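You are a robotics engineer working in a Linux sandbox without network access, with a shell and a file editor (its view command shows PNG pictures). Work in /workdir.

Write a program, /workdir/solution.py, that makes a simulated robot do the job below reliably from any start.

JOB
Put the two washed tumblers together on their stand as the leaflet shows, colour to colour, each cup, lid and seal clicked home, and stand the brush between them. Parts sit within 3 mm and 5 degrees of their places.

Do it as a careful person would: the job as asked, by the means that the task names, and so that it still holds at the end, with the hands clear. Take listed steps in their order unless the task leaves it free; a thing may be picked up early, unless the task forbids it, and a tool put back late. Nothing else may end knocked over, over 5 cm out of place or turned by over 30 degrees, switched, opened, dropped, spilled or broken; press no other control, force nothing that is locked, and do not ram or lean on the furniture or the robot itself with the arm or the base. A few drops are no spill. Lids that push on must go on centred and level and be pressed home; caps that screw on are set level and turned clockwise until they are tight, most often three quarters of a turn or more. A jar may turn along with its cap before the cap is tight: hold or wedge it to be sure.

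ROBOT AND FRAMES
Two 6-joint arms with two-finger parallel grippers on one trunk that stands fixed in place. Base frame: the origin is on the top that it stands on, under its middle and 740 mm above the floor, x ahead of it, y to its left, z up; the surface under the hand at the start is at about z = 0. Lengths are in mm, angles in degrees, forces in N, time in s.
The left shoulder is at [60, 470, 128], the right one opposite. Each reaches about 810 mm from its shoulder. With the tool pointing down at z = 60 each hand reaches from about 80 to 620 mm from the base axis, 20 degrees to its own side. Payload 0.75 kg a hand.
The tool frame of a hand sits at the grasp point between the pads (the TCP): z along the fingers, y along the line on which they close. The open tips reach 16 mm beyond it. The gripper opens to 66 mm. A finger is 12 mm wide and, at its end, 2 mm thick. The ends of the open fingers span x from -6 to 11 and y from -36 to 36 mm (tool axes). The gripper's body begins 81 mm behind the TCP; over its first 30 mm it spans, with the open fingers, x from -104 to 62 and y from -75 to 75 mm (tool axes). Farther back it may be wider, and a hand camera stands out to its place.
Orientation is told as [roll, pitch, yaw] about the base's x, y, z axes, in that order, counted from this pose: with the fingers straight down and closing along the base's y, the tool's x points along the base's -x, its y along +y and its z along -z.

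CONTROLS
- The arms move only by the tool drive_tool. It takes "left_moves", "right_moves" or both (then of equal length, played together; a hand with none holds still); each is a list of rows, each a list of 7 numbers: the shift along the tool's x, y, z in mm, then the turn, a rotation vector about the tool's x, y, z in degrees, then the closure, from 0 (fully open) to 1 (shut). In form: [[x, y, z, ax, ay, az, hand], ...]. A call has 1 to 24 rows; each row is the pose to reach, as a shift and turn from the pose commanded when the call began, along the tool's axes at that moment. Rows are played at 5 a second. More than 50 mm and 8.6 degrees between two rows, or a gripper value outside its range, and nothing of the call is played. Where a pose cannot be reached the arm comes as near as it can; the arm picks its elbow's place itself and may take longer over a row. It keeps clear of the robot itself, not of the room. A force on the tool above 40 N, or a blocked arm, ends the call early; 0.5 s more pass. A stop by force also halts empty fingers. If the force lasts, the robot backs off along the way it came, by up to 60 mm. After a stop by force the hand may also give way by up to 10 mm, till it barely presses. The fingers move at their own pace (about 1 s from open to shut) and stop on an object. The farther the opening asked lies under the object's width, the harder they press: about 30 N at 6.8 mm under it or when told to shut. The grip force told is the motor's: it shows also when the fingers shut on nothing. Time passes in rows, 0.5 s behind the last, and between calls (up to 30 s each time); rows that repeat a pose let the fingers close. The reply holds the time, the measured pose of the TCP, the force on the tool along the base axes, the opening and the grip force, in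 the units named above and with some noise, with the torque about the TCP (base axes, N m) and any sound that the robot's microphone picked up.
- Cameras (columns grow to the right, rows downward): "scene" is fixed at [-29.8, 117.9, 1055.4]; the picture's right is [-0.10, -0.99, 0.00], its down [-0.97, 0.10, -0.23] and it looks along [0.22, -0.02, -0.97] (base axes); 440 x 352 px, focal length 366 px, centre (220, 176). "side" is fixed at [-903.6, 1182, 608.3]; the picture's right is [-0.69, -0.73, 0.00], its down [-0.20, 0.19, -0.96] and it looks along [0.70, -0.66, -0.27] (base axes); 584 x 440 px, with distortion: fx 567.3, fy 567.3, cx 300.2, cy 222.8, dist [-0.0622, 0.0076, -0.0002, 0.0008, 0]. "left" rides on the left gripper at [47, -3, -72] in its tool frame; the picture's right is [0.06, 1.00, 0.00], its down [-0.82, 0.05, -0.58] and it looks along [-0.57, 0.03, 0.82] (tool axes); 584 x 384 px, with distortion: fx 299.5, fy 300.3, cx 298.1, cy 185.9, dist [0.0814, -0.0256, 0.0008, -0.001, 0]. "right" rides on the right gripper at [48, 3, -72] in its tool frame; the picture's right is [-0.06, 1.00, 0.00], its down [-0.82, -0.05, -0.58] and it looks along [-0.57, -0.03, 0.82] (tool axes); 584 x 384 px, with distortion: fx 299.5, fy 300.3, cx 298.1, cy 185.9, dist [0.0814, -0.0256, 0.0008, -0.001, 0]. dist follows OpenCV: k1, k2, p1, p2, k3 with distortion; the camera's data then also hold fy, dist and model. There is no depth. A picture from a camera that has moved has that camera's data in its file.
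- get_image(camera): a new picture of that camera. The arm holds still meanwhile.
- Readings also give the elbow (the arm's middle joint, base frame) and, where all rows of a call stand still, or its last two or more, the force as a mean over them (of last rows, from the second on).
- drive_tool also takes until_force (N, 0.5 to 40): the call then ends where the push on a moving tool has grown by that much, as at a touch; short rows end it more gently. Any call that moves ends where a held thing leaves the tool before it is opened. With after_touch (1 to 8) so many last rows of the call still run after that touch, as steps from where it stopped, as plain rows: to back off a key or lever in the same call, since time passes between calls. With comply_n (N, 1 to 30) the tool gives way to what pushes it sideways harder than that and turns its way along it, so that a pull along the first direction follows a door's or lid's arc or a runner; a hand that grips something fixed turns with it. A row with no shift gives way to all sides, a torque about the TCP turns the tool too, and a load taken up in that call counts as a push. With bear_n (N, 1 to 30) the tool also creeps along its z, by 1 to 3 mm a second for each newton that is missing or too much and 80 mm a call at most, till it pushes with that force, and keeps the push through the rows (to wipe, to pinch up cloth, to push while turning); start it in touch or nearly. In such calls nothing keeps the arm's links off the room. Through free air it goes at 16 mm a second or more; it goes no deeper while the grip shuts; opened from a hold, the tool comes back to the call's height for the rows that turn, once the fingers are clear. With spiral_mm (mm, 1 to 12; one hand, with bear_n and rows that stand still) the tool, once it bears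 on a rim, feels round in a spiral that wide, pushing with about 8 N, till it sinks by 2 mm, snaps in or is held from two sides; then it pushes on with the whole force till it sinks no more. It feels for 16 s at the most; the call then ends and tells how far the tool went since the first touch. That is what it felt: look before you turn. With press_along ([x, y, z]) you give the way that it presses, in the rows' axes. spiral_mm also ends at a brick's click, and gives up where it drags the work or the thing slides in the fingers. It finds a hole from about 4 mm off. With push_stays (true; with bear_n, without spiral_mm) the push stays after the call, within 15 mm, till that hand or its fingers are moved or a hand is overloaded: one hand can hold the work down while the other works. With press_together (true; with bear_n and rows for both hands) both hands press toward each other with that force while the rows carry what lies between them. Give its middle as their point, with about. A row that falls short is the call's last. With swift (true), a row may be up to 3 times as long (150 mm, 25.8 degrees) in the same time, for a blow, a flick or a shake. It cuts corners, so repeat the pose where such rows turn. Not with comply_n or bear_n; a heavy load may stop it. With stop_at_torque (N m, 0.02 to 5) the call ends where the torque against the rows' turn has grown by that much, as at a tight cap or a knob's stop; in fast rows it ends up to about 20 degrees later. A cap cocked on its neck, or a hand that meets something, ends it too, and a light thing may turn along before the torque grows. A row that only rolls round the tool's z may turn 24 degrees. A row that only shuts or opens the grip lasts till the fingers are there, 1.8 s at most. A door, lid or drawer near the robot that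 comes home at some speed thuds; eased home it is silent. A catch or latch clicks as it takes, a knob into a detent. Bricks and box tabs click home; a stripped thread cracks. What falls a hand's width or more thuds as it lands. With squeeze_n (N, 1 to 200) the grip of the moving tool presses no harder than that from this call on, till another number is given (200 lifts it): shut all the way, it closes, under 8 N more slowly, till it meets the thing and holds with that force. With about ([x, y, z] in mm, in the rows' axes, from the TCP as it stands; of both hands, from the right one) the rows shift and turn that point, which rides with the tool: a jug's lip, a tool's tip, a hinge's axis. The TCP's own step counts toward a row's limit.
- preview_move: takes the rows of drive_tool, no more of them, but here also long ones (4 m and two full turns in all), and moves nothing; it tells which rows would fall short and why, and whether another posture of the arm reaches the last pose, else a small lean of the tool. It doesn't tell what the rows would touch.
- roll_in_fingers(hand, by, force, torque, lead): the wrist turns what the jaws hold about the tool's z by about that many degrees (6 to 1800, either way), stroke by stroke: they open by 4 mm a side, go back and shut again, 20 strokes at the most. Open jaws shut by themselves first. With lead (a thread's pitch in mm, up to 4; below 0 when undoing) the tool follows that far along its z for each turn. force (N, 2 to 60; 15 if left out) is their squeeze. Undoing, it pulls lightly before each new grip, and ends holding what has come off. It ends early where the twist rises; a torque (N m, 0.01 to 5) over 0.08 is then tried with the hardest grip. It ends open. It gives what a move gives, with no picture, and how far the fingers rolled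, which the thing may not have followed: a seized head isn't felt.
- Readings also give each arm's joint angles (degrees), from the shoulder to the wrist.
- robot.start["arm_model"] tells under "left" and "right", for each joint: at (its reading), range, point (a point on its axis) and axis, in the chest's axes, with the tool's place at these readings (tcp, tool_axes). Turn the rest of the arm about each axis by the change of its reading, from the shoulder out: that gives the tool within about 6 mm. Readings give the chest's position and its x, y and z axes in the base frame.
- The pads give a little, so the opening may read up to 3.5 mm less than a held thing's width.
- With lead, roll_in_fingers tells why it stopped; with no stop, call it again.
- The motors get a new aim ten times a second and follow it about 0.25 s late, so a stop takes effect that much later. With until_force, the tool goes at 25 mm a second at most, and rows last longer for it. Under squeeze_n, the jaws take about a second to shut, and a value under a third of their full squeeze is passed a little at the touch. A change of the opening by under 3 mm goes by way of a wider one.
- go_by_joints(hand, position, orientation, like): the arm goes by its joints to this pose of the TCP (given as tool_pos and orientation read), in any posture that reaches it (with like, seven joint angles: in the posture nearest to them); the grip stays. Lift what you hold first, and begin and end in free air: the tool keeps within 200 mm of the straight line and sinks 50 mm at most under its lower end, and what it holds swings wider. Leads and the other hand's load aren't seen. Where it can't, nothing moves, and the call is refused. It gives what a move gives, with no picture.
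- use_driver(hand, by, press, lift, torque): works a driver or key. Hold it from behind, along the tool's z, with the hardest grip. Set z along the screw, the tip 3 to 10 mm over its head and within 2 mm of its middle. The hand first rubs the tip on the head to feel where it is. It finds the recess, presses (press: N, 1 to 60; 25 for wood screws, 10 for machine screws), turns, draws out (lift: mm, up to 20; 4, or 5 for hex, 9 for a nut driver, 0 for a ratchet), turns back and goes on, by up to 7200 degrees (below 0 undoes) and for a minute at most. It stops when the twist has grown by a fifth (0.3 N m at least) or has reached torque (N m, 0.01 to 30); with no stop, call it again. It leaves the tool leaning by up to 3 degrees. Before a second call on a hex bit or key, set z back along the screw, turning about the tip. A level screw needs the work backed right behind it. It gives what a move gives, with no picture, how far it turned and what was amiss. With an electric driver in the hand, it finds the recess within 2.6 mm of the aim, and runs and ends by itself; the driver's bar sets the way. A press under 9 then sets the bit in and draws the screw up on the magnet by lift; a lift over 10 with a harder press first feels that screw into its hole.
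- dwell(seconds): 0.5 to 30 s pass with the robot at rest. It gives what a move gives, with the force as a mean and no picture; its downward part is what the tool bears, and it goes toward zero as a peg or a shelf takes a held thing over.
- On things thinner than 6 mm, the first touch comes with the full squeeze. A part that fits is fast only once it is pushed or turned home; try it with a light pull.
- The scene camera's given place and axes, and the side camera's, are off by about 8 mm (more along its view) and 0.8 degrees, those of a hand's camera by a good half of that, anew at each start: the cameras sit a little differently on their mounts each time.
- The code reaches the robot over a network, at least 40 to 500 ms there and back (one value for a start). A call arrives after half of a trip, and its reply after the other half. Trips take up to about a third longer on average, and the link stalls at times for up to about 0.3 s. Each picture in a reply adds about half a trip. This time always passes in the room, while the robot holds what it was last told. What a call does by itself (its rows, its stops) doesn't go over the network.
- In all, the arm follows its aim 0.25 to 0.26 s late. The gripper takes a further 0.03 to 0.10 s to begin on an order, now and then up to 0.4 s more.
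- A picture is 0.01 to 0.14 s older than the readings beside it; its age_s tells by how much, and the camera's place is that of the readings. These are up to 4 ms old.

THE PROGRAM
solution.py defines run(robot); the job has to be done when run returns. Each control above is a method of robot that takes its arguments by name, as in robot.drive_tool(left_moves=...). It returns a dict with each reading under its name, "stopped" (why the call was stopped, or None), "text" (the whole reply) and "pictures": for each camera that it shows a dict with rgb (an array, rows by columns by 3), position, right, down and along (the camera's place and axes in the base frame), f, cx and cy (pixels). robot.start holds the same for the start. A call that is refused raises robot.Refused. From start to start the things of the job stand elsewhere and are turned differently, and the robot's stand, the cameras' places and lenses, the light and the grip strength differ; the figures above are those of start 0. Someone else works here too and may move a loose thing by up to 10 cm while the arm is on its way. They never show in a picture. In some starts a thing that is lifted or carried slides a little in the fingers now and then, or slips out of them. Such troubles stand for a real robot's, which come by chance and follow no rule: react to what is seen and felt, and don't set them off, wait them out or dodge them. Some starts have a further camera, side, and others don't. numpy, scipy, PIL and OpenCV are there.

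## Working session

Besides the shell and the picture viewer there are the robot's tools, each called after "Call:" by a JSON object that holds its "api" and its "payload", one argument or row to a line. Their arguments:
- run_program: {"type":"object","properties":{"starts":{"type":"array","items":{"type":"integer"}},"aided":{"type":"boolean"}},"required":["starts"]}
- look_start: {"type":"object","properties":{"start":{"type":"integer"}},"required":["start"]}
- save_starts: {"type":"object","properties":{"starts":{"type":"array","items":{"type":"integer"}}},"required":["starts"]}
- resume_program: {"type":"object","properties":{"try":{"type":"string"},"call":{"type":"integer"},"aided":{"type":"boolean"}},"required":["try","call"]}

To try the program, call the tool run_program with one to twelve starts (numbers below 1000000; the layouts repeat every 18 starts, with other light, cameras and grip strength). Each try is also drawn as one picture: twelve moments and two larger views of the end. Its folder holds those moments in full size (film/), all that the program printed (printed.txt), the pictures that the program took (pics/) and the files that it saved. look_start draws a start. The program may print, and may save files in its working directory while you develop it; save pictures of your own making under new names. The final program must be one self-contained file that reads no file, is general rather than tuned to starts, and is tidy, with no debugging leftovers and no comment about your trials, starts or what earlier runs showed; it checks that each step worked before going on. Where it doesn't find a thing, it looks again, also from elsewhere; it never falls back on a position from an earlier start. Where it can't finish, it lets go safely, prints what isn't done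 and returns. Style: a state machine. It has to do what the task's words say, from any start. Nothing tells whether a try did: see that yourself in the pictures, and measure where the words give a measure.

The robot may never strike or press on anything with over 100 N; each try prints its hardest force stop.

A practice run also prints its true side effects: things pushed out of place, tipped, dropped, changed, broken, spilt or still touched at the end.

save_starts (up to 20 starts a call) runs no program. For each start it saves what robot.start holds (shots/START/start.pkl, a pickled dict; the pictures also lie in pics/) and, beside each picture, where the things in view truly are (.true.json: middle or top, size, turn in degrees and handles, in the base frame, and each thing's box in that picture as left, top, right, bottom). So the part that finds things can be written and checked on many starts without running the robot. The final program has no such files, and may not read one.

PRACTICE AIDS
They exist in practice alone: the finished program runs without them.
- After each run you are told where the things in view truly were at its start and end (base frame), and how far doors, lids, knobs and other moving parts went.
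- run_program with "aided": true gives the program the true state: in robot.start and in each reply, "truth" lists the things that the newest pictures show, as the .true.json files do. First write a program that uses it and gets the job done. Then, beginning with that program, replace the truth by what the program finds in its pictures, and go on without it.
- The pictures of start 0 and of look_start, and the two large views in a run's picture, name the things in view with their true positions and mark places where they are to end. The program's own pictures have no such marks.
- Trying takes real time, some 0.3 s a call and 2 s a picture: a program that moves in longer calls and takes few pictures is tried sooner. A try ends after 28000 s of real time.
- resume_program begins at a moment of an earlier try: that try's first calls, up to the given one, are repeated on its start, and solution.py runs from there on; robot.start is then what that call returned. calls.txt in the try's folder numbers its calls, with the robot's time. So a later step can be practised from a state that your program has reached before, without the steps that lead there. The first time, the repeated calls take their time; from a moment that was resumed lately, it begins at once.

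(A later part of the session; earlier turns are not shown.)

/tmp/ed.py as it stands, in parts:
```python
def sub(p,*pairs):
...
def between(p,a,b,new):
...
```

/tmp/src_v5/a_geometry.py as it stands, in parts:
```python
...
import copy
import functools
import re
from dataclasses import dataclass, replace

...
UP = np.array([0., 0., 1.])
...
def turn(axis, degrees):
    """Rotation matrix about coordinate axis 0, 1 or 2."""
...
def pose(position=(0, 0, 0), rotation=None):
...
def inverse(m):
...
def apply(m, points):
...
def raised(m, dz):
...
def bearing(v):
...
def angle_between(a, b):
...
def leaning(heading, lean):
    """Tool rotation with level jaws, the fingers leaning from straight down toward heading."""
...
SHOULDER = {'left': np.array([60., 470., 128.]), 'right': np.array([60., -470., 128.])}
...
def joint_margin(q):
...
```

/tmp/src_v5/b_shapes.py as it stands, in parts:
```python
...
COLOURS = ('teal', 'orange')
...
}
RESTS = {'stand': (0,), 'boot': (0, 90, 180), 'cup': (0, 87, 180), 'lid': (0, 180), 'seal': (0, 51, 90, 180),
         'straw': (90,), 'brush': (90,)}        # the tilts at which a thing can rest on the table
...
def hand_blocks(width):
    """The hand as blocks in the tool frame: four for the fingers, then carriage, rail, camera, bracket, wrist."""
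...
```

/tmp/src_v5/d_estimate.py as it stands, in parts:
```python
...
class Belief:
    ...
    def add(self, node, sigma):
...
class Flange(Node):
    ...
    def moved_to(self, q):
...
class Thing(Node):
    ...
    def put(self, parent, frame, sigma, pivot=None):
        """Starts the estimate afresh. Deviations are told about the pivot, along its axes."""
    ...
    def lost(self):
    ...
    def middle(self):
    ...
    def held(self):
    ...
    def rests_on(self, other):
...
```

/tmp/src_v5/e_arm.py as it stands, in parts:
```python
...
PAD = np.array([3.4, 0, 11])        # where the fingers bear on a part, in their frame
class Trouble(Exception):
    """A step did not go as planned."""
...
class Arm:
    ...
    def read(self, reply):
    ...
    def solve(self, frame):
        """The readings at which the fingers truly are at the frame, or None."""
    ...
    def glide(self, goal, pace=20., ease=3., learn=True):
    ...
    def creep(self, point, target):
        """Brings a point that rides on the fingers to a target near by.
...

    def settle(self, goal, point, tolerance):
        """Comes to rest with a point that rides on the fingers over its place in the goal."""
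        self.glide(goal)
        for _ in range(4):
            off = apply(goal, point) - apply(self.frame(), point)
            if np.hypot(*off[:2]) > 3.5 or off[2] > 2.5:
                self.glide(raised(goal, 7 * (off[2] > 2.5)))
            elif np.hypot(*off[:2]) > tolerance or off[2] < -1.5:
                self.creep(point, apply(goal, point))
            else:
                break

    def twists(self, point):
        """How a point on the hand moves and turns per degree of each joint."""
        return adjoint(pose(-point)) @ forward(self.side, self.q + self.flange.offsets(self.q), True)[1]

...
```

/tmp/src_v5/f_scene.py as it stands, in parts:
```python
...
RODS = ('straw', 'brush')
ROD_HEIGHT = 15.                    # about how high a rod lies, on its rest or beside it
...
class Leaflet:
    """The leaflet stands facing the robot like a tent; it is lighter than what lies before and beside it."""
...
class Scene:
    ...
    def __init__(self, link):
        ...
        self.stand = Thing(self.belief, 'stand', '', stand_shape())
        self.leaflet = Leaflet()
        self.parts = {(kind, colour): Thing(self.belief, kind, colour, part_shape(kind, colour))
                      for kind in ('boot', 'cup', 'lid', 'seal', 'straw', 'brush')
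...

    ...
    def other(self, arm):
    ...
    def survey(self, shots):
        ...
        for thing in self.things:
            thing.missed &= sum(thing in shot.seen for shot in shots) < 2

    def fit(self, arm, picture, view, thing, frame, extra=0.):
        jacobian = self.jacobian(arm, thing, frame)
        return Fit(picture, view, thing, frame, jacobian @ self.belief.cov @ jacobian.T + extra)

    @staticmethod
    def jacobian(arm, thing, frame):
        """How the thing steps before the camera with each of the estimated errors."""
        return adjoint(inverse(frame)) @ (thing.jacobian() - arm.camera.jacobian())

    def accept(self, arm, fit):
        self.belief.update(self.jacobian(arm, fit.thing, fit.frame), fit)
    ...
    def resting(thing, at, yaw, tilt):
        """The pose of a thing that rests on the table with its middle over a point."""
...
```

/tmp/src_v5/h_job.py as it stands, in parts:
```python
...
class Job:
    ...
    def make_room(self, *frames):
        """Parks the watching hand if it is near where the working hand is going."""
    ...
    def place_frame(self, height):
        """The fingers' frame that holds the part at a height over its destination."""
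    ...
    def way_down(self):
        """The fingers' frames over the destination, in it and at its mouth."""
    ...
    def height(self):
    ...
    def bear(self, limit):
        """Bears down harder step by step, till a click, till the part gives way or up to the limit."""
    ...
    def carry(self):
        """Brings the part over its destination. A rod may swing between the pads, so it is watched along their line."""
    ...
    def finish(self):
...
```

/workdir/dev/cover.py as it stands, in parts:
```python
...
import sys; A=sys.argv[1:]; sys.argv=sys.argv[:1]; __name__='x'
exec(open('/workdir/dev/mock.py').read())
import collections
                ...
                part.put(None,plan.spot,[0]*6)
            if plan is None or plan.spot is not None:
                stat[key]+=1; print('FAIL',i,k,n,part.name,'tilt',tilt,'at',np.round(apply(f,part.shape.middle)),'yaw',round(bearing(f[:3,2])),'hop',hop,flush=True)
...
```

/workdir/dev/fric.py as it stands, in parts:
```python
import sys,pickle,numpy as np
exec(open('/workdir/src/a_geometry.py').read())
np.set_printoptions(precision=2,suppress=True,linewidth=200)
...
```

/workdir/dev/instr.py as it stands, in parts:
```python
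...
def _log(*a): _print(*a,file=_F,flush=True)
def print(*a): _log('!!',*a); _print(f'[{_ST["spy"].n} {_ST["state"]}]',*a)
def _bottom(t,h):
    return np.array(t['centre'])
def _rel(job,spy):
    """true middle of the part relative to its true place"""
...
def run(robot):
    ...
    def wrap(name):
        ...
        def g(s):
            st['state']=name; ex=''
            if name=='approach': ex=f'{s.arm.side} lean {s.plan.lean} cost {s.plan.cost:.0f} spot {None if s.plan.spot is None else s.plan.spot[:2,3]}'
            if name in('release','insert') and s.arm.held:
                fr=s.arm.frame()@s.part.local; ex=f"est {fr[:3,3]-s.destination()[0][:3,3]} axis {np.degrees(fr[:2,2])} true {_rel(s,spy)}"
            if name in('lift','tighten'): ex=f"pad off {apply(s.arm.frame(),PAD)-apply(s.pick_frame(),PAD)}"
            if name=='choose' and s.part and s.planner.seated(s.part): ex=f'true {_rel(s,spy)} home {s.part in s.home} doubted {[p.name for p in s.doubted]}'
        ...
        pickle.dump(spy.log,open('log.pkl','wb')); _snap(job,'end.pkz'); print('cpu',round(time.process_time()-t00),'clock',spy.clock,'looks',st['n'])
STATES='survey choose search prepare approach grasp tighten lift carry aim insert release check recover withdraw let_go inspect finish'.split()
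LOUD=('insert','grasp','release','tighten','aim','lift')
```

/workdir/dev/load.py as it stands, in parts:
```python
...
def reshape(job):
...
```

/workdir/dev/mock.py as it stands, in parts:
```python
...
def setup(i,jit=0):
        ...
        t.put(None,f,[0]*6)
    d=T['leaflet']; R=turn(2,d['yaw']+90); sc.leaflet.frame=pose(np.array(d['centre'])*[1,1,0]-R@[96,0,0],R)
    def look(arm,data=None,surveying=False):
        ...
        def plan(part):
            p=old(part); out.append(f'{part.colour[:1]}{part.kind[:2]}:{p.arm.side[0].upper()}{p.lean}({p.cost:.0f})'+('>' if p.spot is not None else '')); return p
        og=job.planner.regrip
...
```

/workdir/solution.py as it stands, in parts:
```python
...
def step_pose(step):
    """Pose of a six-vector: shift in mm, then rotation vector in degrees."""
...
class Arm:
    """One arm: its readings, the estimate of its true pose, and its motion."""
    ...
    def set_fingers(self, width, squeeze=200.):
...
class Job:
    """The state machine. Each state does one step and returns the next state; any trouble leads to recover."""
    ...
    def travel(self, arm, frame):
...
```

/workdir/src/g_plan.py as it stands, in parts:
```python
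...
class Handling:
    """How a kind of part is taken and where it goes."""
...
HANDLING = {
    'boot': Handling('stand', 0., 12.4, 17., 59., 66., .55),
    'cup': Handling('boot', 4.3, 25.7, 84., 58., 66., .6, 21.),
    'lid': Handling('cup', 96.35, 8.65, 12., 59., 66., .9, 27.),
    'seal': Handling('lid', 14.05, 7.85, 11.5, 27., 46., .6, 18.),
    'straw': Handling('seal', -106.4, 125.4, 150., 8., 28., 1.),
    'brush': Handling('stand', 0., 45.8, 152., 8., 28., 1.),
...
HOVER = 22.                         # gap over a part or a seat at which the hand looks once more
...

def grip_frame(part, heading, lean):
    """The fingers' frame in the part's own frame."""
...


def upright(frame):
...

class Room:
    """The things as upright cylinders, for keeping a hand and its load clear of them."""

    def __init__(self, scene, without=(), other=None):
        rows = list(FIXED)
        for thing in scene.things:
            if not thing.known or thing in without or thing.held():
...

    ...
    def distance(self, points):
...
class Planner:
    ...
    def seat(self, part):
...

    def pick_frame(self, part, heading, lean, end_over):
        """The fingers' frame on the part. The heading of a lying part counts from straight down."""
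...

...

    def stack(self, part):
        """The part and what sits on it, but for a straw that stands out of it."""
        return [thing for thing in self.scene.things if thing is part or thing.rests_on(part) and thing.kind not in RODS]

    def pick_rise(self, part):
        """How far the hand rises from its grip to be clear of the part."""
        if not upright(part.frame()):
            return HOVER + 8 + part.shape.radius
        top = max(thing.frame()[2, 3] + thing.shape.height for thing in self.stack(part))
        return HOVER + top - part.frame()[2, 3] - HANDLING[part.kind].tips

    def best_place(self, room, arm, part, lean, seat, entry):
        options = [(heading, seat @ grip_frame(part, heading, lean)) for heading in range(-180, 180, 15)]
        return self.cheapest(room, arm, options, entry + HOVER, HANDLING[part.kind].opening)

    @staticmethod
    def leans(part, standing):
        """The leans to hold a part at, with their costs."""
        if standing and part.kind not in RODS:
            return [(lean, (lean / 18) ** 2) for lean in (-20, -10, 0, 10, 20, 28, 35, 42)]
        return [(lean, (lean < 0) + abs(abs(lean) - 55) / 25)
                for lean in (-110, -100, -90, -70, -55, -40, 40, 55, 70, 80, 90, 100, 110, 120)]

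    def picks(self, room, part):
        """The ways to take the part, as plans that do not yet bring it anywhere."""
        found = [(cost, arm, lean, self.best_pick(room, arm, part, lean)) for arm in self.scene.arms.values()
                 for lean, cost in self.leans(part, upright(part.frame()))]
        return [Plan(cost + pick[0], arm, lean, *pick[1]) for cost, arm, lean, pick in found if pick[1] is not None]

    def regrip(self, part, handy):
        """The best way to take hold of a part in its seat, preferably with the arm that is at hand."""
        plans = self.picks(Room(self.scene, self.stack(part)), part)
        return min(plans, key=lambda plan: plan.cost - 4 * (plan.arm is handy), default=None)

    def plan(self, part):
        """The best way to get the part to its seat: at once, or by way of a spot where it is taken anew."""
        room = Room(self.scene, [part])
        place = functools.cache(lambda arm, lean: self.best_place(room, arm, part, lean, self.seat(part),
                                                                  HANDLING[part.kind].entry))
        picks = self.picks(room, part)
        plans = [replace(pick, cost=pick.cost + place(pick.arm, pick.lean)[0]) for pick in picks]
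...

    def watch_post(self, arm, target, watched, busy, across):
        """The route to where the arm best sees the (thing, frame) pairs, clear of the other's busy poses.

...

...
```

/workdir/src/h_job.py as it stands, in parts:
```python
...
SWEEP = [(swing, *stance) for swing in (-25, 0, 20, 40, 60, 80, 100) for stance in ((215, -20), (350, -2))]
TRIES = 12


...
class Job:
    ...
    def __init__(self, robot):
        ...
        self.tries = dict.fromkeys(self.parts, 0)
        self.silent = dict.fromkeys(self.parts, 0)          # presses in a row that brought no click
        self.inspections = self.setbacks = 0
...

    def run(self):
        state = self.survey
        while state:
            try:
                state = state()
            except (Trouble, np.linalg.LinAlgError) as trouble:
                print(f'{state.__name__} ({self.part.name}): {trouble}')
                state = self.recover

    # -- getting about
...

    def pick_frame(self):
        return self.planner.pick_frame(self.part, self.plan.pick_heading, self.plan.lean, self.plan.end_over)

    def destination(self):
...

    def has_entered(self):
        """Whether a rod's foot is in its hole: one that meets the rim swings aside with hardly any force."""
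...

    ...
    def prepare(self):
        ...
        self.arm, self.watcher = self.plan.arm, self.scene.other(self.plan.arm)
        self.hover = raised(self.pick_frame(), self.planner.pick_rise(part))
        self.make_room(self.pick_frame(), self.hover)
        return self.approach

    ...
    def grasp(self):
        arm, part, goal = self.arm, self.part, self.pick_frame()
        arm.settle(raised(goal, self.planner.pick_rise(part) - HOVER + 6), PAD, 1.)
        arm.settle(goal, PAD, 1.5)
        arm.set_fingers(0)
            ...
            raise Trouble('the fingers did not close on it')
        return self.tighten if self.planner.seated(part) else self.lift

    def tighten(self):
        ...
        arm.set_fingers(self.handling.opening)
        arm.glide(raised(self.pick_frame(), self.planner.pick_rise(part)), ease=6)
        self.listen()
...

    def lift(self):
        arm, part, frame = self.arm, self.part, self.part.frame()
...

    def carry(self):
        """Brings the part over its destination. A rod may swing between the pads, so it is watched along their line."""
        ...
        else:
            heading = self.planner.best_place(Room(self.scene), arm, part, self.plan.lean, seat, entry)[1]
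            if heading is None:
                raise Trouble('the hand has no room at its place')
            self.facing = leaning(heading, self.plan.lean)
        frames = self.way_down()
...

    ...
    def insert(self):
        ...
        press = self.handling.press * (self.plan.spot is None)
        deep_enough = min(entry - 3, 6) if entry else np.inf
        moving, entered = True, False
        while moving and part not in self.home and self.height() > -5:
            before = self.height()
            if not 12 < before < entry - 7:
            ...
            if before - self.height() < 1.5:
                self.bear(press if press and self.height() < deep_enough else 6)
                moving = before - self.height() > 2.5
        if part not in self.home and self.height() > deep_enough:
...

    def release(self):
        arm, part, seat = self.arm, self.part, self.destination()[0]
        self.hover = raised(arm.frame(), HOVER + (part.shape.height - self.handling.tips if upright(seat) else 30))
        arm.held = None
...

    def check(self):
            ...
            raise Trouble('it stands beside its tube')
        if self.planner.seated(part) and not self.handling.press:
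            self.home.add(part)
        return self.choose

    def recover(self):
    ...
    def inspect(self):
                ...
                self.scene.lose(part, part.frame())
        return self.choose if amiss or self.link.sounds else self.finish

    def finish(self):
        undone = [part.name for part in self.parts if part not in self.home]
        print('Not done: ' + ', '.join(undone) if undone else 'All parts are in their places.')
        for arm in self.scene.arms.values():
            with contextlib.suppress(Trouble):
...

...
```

```bash
cd /workdir && python - <<'E'
exec(open('/workdir/dev/ed.py').read())
G='/workdir/src/g_plan.py'
sub(G,("Handling('seal', -106.4, 125.4,","Handling('seal', -105.6, 124.6,"))
between(G,"def grip_frame(","class Room:",'''def stance(frame):
    """1 for a part that stands, 0 for one that lies, -1 for one upside down."""
    return int(frame[2, 2] / .8)


def end_over(part, frame):
    return frame @ pose(UP * part.shape.height, turn(1, 180))


def awkwardness(q):
    return np.inf if q is None else 40 / (joint_margin(q) + 2) + abs(q[3]) / 40 + abs(q[5]) / 60


@dataclass
class Plan:
    """A grip on a part, told as if the part stood upright, and where the part is taken with it."""
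    cost: float
    arm: Arm
    lean: float
    tips: float
    reversed: bool = False      # a straw is taken by its other end
    heading: float = 0.         # for a lying part, counted from straight down
    spot: np.ndarray = None     # the part's pose on the table, if it is to be set down there first

    def hand_on(self, frame, heading):
        """The fingers' frame on a part with this pose."""
        axis, lean = frame[:3, 2], np.radians(self.lean)
        rotation = turn(2, bearing(axis)) @ turn(1, angle_between(axis, UP)) @ turn(2, -bearing(axis) * stance(frame))
        pad = self.tips + 4.8 * np.cos(lean) + 5 * abs(np.sin(lean))
        hand = pose(frame[:3, 3], rotation) @ pose(UP * pad, leaning(heading, self.lean)) @ pose(-PAD)
        return raised(hand, max(0, 1.5 - apply(hand, FINGERTIP)[:, 2].min()))


def cheapest(plans):
    return min((plan for plan in plans if np.isfinite(plan.cost)), key=lambda plan: plan.cost, default=None)


''')
sub(G,("WALLS = ","FINGERTIP = hand_blocks(0)[0][:4]\nWALLS = "),
 ("        rows = list(FIXED)\n","        rows = FIXED + [(x, y, 7, ROD_HEIGHT + 4) for x, y, _ in scene.rest]\n"))
between(G,"    def pick_frame(","    def watch_post(",'''    def stack(self, part):
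        """The part and what sits on it, but for a straw that stands out of it."""
        return [thing for thing in self.scene.things if thing is part or thing.rests_on(part) and thing.kind not in RODS]

    def rise(self, part, frame, tips):
        """How far the hand rises from its grip to be clear of the part."""
        top = max((inverse(part.frame()) @ thing.frame())[2, 3] + thing.shape.height for thing in self.stack(part))
        return HOVER + {1: top - tips, 0: part.shape.radius + 8, -1: tips}[stance(frame)]

    def pick_pose(self, part):
        """A part that is to click is taken as it ought to sit, so that the fingers centre it."""
        return self.seat(part) if self.seated(part) and part.kind not in RODS else part.frame()

    @staticmethod
    def best_heading(room, part, grip, frame, rise):
        """The handiest heading at which the grip has room on the part and on the way up: its cost, and itself."""
        arm, width, ranked = grip.arm, HANDLING[part.kind].opening, []
        for heading in range(-180, 180, 15) if stance(frame) else [180 * (grip.lean < 0)]:
            hand = grip.hand_on(frame, heading)
            low = arm.solve(raised(hand, -3))
            high = None if low is None else arm.solve(raised(hand, rise))
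            if high is not None:
                ranked.append(((awkwardness(low) + awkwardness(high)) / 2, heading, arm.solve(hand), high))
        best = np.inf, None
        for cost, heading, q, high in sorted(ranked, key=lambda option: option[0]):
            if cost < best[0] and q is not None:
                tips, body = room.gaps(arm, q, width)
                if tips > -1 and body > 0 and min(room.gaps(arm, high, width)) > 3:
                    best = min(best, (cost + 30 / (min(body, 25) + 3) - 1, heading))
        return best

    def grips(self, part, frame):
        """The grips that suit a part with this pose. Those off its usual place only serve to move it."""
        tips, rod = HANDLING[part.kind].tips, part.kind in RODS
        if stance(frame) < 0:
            leans = [(0, lean, tips) for lean in (-140, -130, 130, 140)]
        elif stance(frame) and not rod:
            leans = [((lean / 18) ** 2, lean, tips) for lean in (-20, -10, 0, 10, 20, 28, 35, 42)]
        else:
            leans = [((side < 0) + abs(lean - 55) / 25, side * lean, at) for side in (1, -1)
                     for lean in (40, 55, 70, 80, 90, 100, 110, 120) for at in ((tips, 85, 20) if rod else (tips,))]
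        return [Plan(cost, arm, lean, at) for arm in self.scene.arms.values() for cost, lean, at in leans]

    def picks(self, room, part, frame):
        """The ways to take the part, cheapest first. The end of a straw that lies beside the bristles is to go up."""
        found, brush = [], self.scene.parts['brush', '']
        for other_end in {False, part.kind == 'straw' and not stance(frame)}:
            taken = end_over(part, frame) if other_end else frame
            contrary = part.kind == 'straw' and brush.known and taken[:3, 2] @ brush.frame()[:3, 2] < -.95
            for grip in self.grips(part, taken):
                cost, heading = self.best_heading(room, part, grip, taken, self.rise(part, taken, grip.tips))
                if heading is not None:
                    found.append(replace(grip, cost=grip.cost + cost + 12 * contrary, reversed=other_end, heading=heading))
        return sorted(found, key=lambda pick: pick.cost)

    def regrip(self, part, handy):
        """The best way to take hold of a part in its seat, preferably with the arm that is at hand."""
        picks = self.picks(Room(self.scene, self.stack(part)), part, self.pick_pose(part))
        return cheapest(replace(pick, cost=pick.cost - 4 * (pick.arm is handy))
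                        for pick in picks if pick.tips == HANDLING[part.kind].tips)

    def plan(self, part):
        """The best way to get the part to its seat: at once, or by way of free spots where it is taken anew.

        At the last such spot it is stood upright; before that it may be laid on its side, to turn it or get at it.
        """
        room, handling = Room(self.scene, [part]), HANDLING[part.kind]

        @functools.cache
        def seating(arm, lean):
            grip = Plan(0, arm, lean, handling.tips)
            return self.best_heading(room, part, grip, self.seat(part), handling.entry + HOVER)[0]

        def way_from(frame, tilts):
            picks = self.picks(room, part, frame)
            best = cheapest(replace(pick, cost=pick.cost + seating(pick.arm, pick.lean))
                            for pick in picks if pick.tips == handling.tips)
            for index, tilt in enumerate(tilts):
                if picks and (best is None or best.cost > 18 and tilt == 0):
                    ways = self.relays(room, part, picks, tilt, lambda spot: way_from(spot, tilts[:index]))
                    best = cheapest(filter(None, [best, *ways]))
            return best

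        return way_from(part.frame(), [tilt for tilt in RESTS[part.kind] if tilt == 0 or 80 < tilt < 100])

    def relays(self, room, part, picks, tilt, way_on):
        """Yields a few plans that set the part down at a tilt, on a free spot from which there is a way on."""
        points = np.mgrid[140:501:30, -560:561:30, :1].reshape(3, -1).T
        bare = Room(self.scene, [part])
        bare.cylinders[:, 3] = 1000
        free = np.minimum(bare.distance(points + UP * 200) - (part.shape.reach if tilt else part.shape.radius), 50)
        for taker in self.scene.arms.values():
            strain = np.max([np.abs(np.linalg.norm(points - SHOULDER[arm.side], axis=1) - 400)
                             for arm in (picks[0].arm, taker)], 0)
            spots = [self.scene.resting(part, points[i], bearing(points[i] - SHOULDER[taker.side]) + yaw, tilt)
                     for i in np.argsort(strain - 3 * free)[:12] if free[i] > 15
                     for yaw in ((0, 180, 60, -60, 120, -120) if tilt else (0,))]
            given = (cheapest(replace(pick, cost=pick.cost + self.best_heading(room, part, pick, spot, HOVER + 15)[0], spot=spot)
                              for pick in picks[:8]) for spot in spots)
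            onward = ((plan, way_on(plan.spot)) for plan in itertools.islice(filter(None, given), 10))
            yield from itertools.islice((replace(plan, cost=2 + plan.cost + way.cost) for plan, way in onward if way), 3)

''')
sub('/workdir/src/a_geometry.py',("import functools\n","import functools\nimport itertools\n"))
sub('/workdir/src/b_shapes.py',("'lid': (0, 180)","'lid': (0, 90, 180)"))
F='/workdir/src/f_scene.py'
sub(F,("        self.leaflet = Leaflet()\n        self.parts","        self.leaflet, self.rest = Leaflet(), []\n        self.parts"),
("""            thing.missed &= sum(thing in shot.seen for shot in shots) < 2
""","""            thing.missed &= sum(thing in shot.seen for shot in shots) < 2
        self.rest = self.rest_bars(*(self.parts['straw', colour] for colour in COLOURS))

    @staticmethod
    def rest_bars(one, other):
        \"\"\"Points along the two bars of the rest, across which the straws lie side by side.\"\"\"
        apart = other.middle() - one.middle()
        if one.lost() or other.lost() or np.linalg.norm(apart) > 110:
            return []
        return [one.middle() + apart * share + one.frame()[:3, 2] * end
                for share in np.linspace(-.2, 1.2, 12) for end in (-40, 40)]
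"""))
J='/workdir/src/h_job.py'
s=open(J).read().replace('self.silent','self.retouched'); open(J,'w').write(s)
sub(J,("TRIES = 12\n","TRIES, MOST_TROUBLES = 12, 300\n"),
("self.retouched = dict.fromkeys(self.parts, 0)          # presses in a row that brought no click","self.retouched = dict.fromkeys(self.parts, 0)       # grips in a row on a seated part that did not help"),
("""        state = self.survey
        while state:
            try:
                state = state()
            except (Trouble, np.linalg.LinAlgError) as trouble:
                print(f'{state.__name__} ({self.part.name}): {trouble}')
                state = self.recover
""","""        state, troubles = self.survey, 0
        while state and troubles < MOST_TROUBLES:
            try:
                state = state()
            except Exception as trouble:        # whatever it is, the hands are not to stop in the middle of the work
                print(f'{state.__name__} ({self.part.name}): {trouble}')
                state, troubles = self.recover, troubles + 1
        undone = [part.name for part in self.parts if part not in self.home]
        print('Not done: ' + ', '.join(undone) if undone else 'All parts are in their places.')
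"""),
("""    def finish(self):
        undone = [part.name for part in self.parts if part not in self.home]
        print('Not done: ' + ', '.join(undone) if undone else 'All parts are in their places.')
""","""    def finish(self):
"""),
("""    def pick_frame(self):
        return self.planner.pick_frame(self.part, self.plan.pick_heading, self.plan.lean, self.plan.end_over)
""","""    def pick_pose(self):
        frame = self.planner.pick_pose(self.part)
        return end_over(self.part, frame) if self.plan.reversed else frame

    def pick_frames(self):
        \"\"\"The fingers' frames on the part and over it.\"\"\"
        hand = self.plan.hand_on(self.pick_pose(), self.plan.heading)
        return hand, raised(hand, self.planner.rise(self.part, self.pick_pose(), self.plan.tips))

    def take(self):
        \"\"\"Books the part as held. The fingers have centred it between them.\"\"\"
        arm, frame = self.arm, self.pick_pose()
        self.origin = frame, arm.frame()[:3, :3]
        off_centre = apply(inverse(arm.frame()) @ frame, UP * self.plan.tips)[1]
        arm.flange.moved_to(arm.q)
        self.part.put(arm.fingers, pose(-off_centre * arm.frame()[:3, 1]) @ frame, (1.5, .5, 1.5, 1, 1.5, 1),
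                      arm.frame() @ pose(PAD))
        arm.held = self.part
"""),
("""    def has_entered(self):""","""    def askew(self, part):
        \"\"\"Whether a rod leans in its hole and is worth another grip.\"\"\"
        return part.kind in RODS and angle_between(part.frame()[:3, 2], UP) > 1.8 and self.retouched[part] < 2

    def has_entered(self):"""),
("""        self.hover = raised(self.pick_frame(), self.planner.pick_rise(part))
        self.make_room(self.pick_frame(), self.hover)
""","""        self.hover = self.pick_frames()[1]
        self.make_room(*self.pick_frames())
"""),
("""        arm, part, goal = self.arm, self.part, self.pick_frame()
        arm.settle(raised(goal, self.planner.pick_rise(part) - HOVER + 6), PAD, 1.)
""","""        arm, part, (goal, over) = self.arm, self.part, self.pick_frames()
        arm.settle(raised(over, 6 - HOVER), PAD, 1.)
"""),
("""        return self.tighten if self.planner.seated(part) else self.lift
""","""        if not self.planner.seated(part):
            return self.lift
        return self.straighten if part.kind in RODS else self.tighten
"""),
("arm.glide(raised(self.pick_frame(), self.planner.pick_rise(part)), ease=6)","arm.glide(self.pick_frames()[1], ease=6)"),
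("""            heading = self.planner.best_place(Room(self.scene), arm, part, self.plan.lean, seat, entry)[1]
""","""            heading = self.planner.best_heading(Room(self.scene), part, self.plan, seat, entry + HOVER)[1]
"""),
("self.facing = leaning(heading, self.plan.lean)","self.facing = self.plan.hand_on(seat, heading)[:3, :3]"),
("""        deep_enough = min(entry - 3, 6) if entry else np.inf
        moving, entered = True, False
        while moving and part not in self.home and self.height() > -5:
""","""        deep_enough, too_deep = (min(entry - 3, 6), -5) if entry else (np.inf, -ROD_HEIGHT)
        moving, entered = True, False
        while moving and part not in self.home and self.height() > too_deep:
"""),
("""                self.bear(press if press and self.height() < deep_enough else 6)
""","""                self.bear(press if press and self.height() < deep_enough else 6 * (self.height() > 2))
"""),
("raised(arm.frame(), HOVER + (part.shape.height - self.handling.tips if upright(seat) else 30))","raised(arm.frame(), self.planner.rise(part, seat, self.plan.tips))"),
("""        if self.planner.seated(part) and not self.handling.press:
            self.home.add(part)
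        return self.choose
""","""        if self.planner.seated(part) and self.askew(part):
            self.retouched[part] += 1
            return self.prepare
        if self.planner.seated(part) and not self.handling.press:
            self.home.add(part)
        return self.choose
"""),
("""        return self.choose if amiss or self.link.sounds else self.finish
""","""        askew = set(filter(self.askew, self.home))
        self.home -= askew
        return self.choose if amiss or askew or self.link.sounds else self.finish
"""))
between(J,"    def lift(self):","    def carry(self):",'''    def straighten(self):
        """Stands a rod upright that leans in its hole."""
        self.take()
        self.facing = self.origin[1]
        self.hover = self.way_down()[0]
        self.arm.settle(self.place_frame(6), self.part.local[:3, 3], .7)
        return self.insert

    def lift(self):
        self.take()
        self.hover = raised(self.arm.frame(), HOVER + 12)
        self.arm.glide(self.hover, ease=6)
        return self.carry

''')
A='/workdir/src/e_arm.py'
between(A,"    def settle(","    def twists(",'''    def settle(self, goal, point, tolerance):
        """Comes to rest with a point that rides on the fingers over its place in the goal, always from above."""
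        self.glide(goal)
        for attempt in range(12):
            off, slack = apply(goal, point) - apply(self.frame(), point), .3 * max(attempt - 3, 0)
            if np.hypot(*off[:2]) > 3.5 or off[2] > 2.5 + slack:
                self.glide(raised(goal, 7 * (off[2] > 2.5)))
            elif np.hypot(*off[:2]) > tolerance + slack or off[2] < -1.5 - slack:
                self.creep(point, apply(goal, point) - .25 * off[2] * UP)
            else:
                return
        raise Trouble(f'the {self.side} hand does not come to rest at its goal')

''')
sub('/workdir/dev/instr.py',("apply(s.pick_frame(),PAD)","apply(s.pick_frames()[0],PAD)"),("grasp tighten lift","grasp tighten straighten lift"),("'aim','lift')","'aim','lift','straighten')"),
("def print(*a): _log('!!',*a);","def print(*a):\n    import sys,traceback\n    if sys.exc_info()[0] not in(None,Trouble): a+=(traceback.format_exc(),)\n    _log('!!',*a);"),
("{s.plan.lean} cost","{s.plan.lean} tips {s.plan.tips} cost"))
sub('/workdir/dev/mock.py',("    d=T['leaflet'];","    sc.rest=sc.rest_bars(*(sc.parts['straw',c] for c in COLOURS))\n    d=T['leaflet'];"),
("+('>' if p.spot is not None else '')","+('r' if p.reversed else '')+('>' if p.spot is not None else '')"))
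E
grep -n "upright(\|pick_rise\|best_place\|pick_frame(" src/*.py; export OMP_NUM_THREADS=1; (timeout 560 python dev/mock.py 0 1 2 3 4 5 6 7 8 > /tmp/mock_a.txt 2>&1 &) ; timeout 560 python dev/mock.py 9 10 11 12 13 14 15 16 17 > /tmp/mock_b.txt 2>&1; sleep 15; cat /tmp/mock_a.txt /tmp/mock_b.txt | grep -v 'All parts\|Gimbal\|reply ='
```

```text
0 tbo:L10(5) obo:L0(3) tcu:L10(2) ocu:L10(3) tli:L0(3) [L0] oli:R20(4) [R20] tse:L0(2) ose:R20(5) tst:R70(9) ost:R70(9) br:R55(8) | sim 425s calls 239 pics 84 cpu 17
1 tbo:L0(3) obo:R10(4) tcu:L0(2) ocu:L10(2) tli:L0(2) [L0] oli:R10(3) [R10] tse:L0(2) ose:R10(3) tst:R70(8) ost:R80(8) br:R55(6) | sim 443s calls 245 pics 84 cpu 17
2 tbo:R0(3) obo:R10(5) tcu:L20(4) ocu:R28(7) tli:L10(4) [L20] oli:R0(2) [R0] tse:L20(4) ose:R0(3) tst:R70(8) ost:R80(8) br:R70(8) | sim 435s calls 242 pics 84 cpu 17
3 tbo:R10(6) obo:R0(3) tcu:L20(4) ocu:L42(16) tli:L20(5) [L20] oli:R10(2) [R0] tse:L20(5) ose:R0(2) tst:R80(8) ost:R80(8) br:R70(7) | sim 450s calls 244 pics 84 cpu 18
4 tbo:R0(3) obo:R0(3) tcu:R10(3) ocu:L0(6)> ocu:R10(2) tli:R20(5) [R0] oli:R10(3) [R0] tse:L20(7) ose:R0(3) tst:R70(9) ost:R70(9) br:R-55(18) | sim 474s calls 258 pics 91 cpu 19
5 tbo:R0(2) obo:L0(9)> obo:R10(4) tcu:R10(3) ocu:L42(12) tli:R28(7) [R0] oli:R10(3) [R0] tse:R28(7) ose:R0(2) tst:R70(8) ost:R80(9) br:R55(7) | sim 488s calls 259 pics 91 cpu 22
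6 tbo:R0(3) obo:L0(3) tcu:L20(6) ocu:L0(3) tli:L28(8) [L28] oli:R0(3) [R10] tse:L28(10) ose:R0(3) tst:R70(8) ost:R70(10) br:R55(6) | sim 443s calls 244 pics 84 cpu 19
7 tbo:R0(4) obo:L35(15) tcu:R10(3) ocu:L35(13) tli:R10(3) [R0] oli:R10(4) [R0] tse:L20(5) ose:R-10(6) tst:R110(17) ost:R90(10) br:R55(6) | sim 459s calls 245 pics 84 cpu 16
8 tbo:R0(3) obo:R20(9) tcu:R28(6) ocu:L35(10) tli:R28(8) [R0] oli:R10(3) [R0] tse:L0(7)> tse:R10(2) ose:R0(4) tst:R70(8) ost:R70(9) br:R55(6) | sim 464s calls 256 pics 91 cpu 19
9 tbo:R0(4) obo:R0(2) tcu:L10(4) ocu:L35(11) tli:L10(4) [L10] oli:R10(4) [R10] tse:L10(4) ose:R0(3) tst:R80(8) ost:R80(8) br:R55(7) | sim 435s calls 241 pics 84 cpu 17
10 tbo:R-10(3) obo:R0(2) tcu:R20(4) ocu:L28(6) tli:R20(5) [R0] oli:R10(3) [R0] tse:L35(10) ose:R0(3) tst:R70(8) ost:R90(9) br:R55(6) | sim 440s calls 242 pics 84 cpu 16
11 tbo:R0(3) obo:R10(4) tcu:R35(8) ocu:L20(4) tli:R20(4) [R0] oli:R20(5) [R20] tse:L35(10) ose:R20(6) tst:R70(8) ost:R70(8) br:R55(5) | sim 426s calls 238 pics 84 cpu 17
12 tbo:R0(2) obo:L20(9) tcu:L20(4) ocu:L20(5) tli:R10(3) [R0] oli:R10(4) [R0] tse:L20(5) ose:R0(3) tst:R70(9) ost:R80(8) br:R80(12) | sim 435s calls 240 pics 84 cpu 18
13 tbo:R0(3) obo:R20(7) tcu:L10(3) ocu:L35(11) tli:L10(3) [L10] oli:R0(3) [R0] tse:L10(4) ose:R0(3) tst:R70(8) ost:R70(9) br:R55(6) | sim 426s calls 241 pics 84 cpu 17
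14 tbo:R0(4) obo:L0(3) tcu:L35(8) ocu:L10(3) tli:R28(8) [R10] oli:R20(5) [R20] tse:L35(10) ose:R20(5) tst:R70(8) ost:R70(8) br:R55(5) | sim 447s calls 246 pics 84 cpu 15
15 tbo:R0(3) obo:R0(3) tcu:R35(8) ocu:L28(6) tli:R28(7) [R0] oli:R10(3) [R0] tse:L0(7)> tse:R10(2) ose:R0(3) tst:R90(10) ost:R100(12) br:R-100(12) | sim 478s calls 259 pics 91 cpu 18
16 tbo:L10(5) obo:L-10(4) tcu:L10(3) ocu:L0(2) tli:L10(4) [L20] oli:R10(3) [R10] tse:L20(5) ose:R0(4) tst:R70(9) ost:R70(10) br:R55(6) | sim 447s calls 247 pics 84 cpu 19
17 tbo:R10(3) obo:R-20(9) tcu:L10(3) ocu:L20(4) tli:L10(3) [L10] oli:R10(4) [R20] tse:L10(3) ose:R20(6) tst:R70(8) ost:R80(8) br:R55(7) | sim 421s calls 240 pics 84 cpu 16
```

```bash
cd /workdir && sed -i 's/^            if plan is None or plan.spot is not None:/            if time.time()-t0>15: print("slow",i,k,n,round(time.time()-t0))\n            if plan is None or plan.spot is not None:/' dev/cover.py; export OMP_NUM_THREADS=1; (timeout 570 python dev/cover.py any all 4 $(seq 0 8) > /tmp/c_a.txt 2>&1 &) ; timeout 570 python dev/cover.py any all 4 $(seq 9 17) > /tmp/c_b.txt 2>&1; sleep 5; cat /tmp/c_a.txt; echo; cat /tmp/c_b.txt
```

```text
slow 0 1 1 16
FAIL 0 3 3 orange cup tilt 87 at [405. 172.  28.] yaw -65 hop 0
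FAIL 0 6 0 teal seal tilt 51 at [346. 196.  12.] yaw 158 hop 0
FAIL 0 7 1 orange seal tilt 90 at [406. -45.  13.] yaw 129 hop 0
slow 1 0 1 56
FAIL 1 0 1 teal boot tilt 180 at [201. -50.  15.] yaw 155 hop 0
slow 1 0 2 43
FAIL 1 0 2 teal boot tilt 180 at [221.  38.  15.] yaw -103 hop 0
slow 1 1 0 20
slow 1 1 1 61
FAIL 1 1 1 orange boot tilt 180 at [411. -17.  15.] yaw -140 hop 0
slow 1 1 3 52
FAIL 1 6 0 teal seal tilt 51 at [368. 167.  12.] yaw 108 hop 0
slow 2 0 0 38
slow 2 0 2 35
slow 2 1 0 25
FAIL 2 1 1 orange boot tilt 180 at [ 444. -108.   15.] yaw -92 hop 0
slow 2 1 3 31
FAIL 2 7 2 orange seal tilt 90 at [ 307. -215.   13.] yaw 148 hop 0
FAIL 3 0 1 teal boot tilt 90 at [ 441. -141.   30.] yaw 53 hop 0
slow 3 1 3 36
FAIL 3 2 0 teal cup tilt 180 at [446. -83.  52.] yaw 98 hop 0

slow 9 1 1 37
slow 10 0 2 40
slow 10 1 1 40
FAIL 10 7 3 orange seal tilt 90 at [ 288. -211.   13.] yaw 175 hop 0
slow 11 0 3 29
slow 11 1 1 35
slow 11 1 3 43
FAIL 11 5 2 orange lid tilt 90 at [ 463. -134.   29.] yaw 77 hop 0
FAIL 11 7 2 orange seal tilt 51 at [458. -60.  12.] yaw -68 hop 0
slow 12 0 0 16
slow 12 0 2 16
slow 12 1 0 34
FAIL 12 1 3 orange boot tilt 90 at [270.  -1.  30.] yaw -66 hop 0
FAIL 12 9 3 orange straw tilt 90 at [ 383. -135.    4.] yaw 14 hop 0
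slow 13 1 2 38
slow 13 1 3 37
FAIL 13 3 0 orange cup tilt 87 at [415. 127.  28.] yaw -82 hop 0
FAIL 13 6 3 teal seal tilt 51 at [416.  -1.  12.] yaw -110 hop 0
```

```bash
cd /workdir && python - <<'E'
exec(open('/workdir/dev/ed.py').read())
sub('/workdir/src/g_plan.py',("""            yield from itertools.islice((replace(plan, cost=2 + plan.cost + way.cost) for plan, way in onward if way), 3)
""","""            plans = (replace(plan, cost=2 + plan.cost + way.cost) for plan, way in onward if way)
            yield from itertools.islice(plans, 1 if tilt else 3)
"""))
E
cat > dev/stress.py <<'E'

# ======== dev stress: deliberate drops and leaning rods ========
_carry,_release,_plain_run=Job.carry,Job.release,run
_S={'dropped':set(),'tilted':set()}
def _stress_carry(s):
    rng=_S['rng']; part=s.part
    if part not in _S['dropped']:
        _S['dropped'].add(part)
        if rng.random()<.3:
            arm=s.arm; here=part.middle(); seat=s.planner.seat(part)[:3,3]
            for _ in range(30):
                at=here+(seat-here)*rng.uniform(0,1)+rng.normal(size=3)*15; at[2]=rng.uniform(130,200)+70*(part.kind in RODS)
                lean=rng.choice([0,20,45,70]) if part.kind not in RODS else rng.uniform(0,60)
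                f=pose(at,leaning(bearing(at-SHOULDER[arm.side]),lean)); q=arm.solve(f)
                if q is not None and s.planner.route(arm,q): break
            s.travel(arm,f); _log('  DEVDROP',part.name,np.round(at),'lean',round(lean),'tilt',round(angle_between((arm.frame()@part.local)[:3,2],UP)))
            arm.set_fingers(Arm.OPEN); raise Trouble('dev drop')
    return _carry(s)
_stress_carry.__name__='carry'
def _stress_release(s):
    part=s.part
    if part.kind in RODS and s.plan.spot is None and part not in _S['tilted']:
        _S['tilted'].add(part); foot=(s.arm.frame()@part.local)[:3,3]; pivot=foot+UP*(120 if part.kind=='straw' else 22)
        axis=turn(2,_S['rng'].uniform(0,360))[:,0]; _log('  DEVTILT')
        s.arm.glide(pose(pivot+UP)@step_pose(np.r_[0,0,0,axis*4.5])@pose(-pivot)@s.arm.frame())
    return _release(s)
_stress_release.__name__='release'
Job.carry,Job.release=_stress_carry,_stress_release
def run(robot):
    _S['rng']=np.random.default_rng(int(abs(sum(robot.start['right_tool_pos'])*1000))); _plain_run(robot)
E
cat > dev/build.sh <<'E'
#!/bin/bash
# build.sh [dev [stress]]
cd /workdir; cat src/*.py > solution.py; if [ "$1" = dev ]; then cat dev/instr.py >> solution.py; fi; if [ -n "$2" ]; then cat dev/$2.py >> solution.py; fi; python3 -m py_compile solution.py && wc -l solution.py
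E
dev/build.sh dev stress; rm -rf /tmp/src_v6; cp -r src /tmp/src_v6
```

```text
2252 solution.py
```

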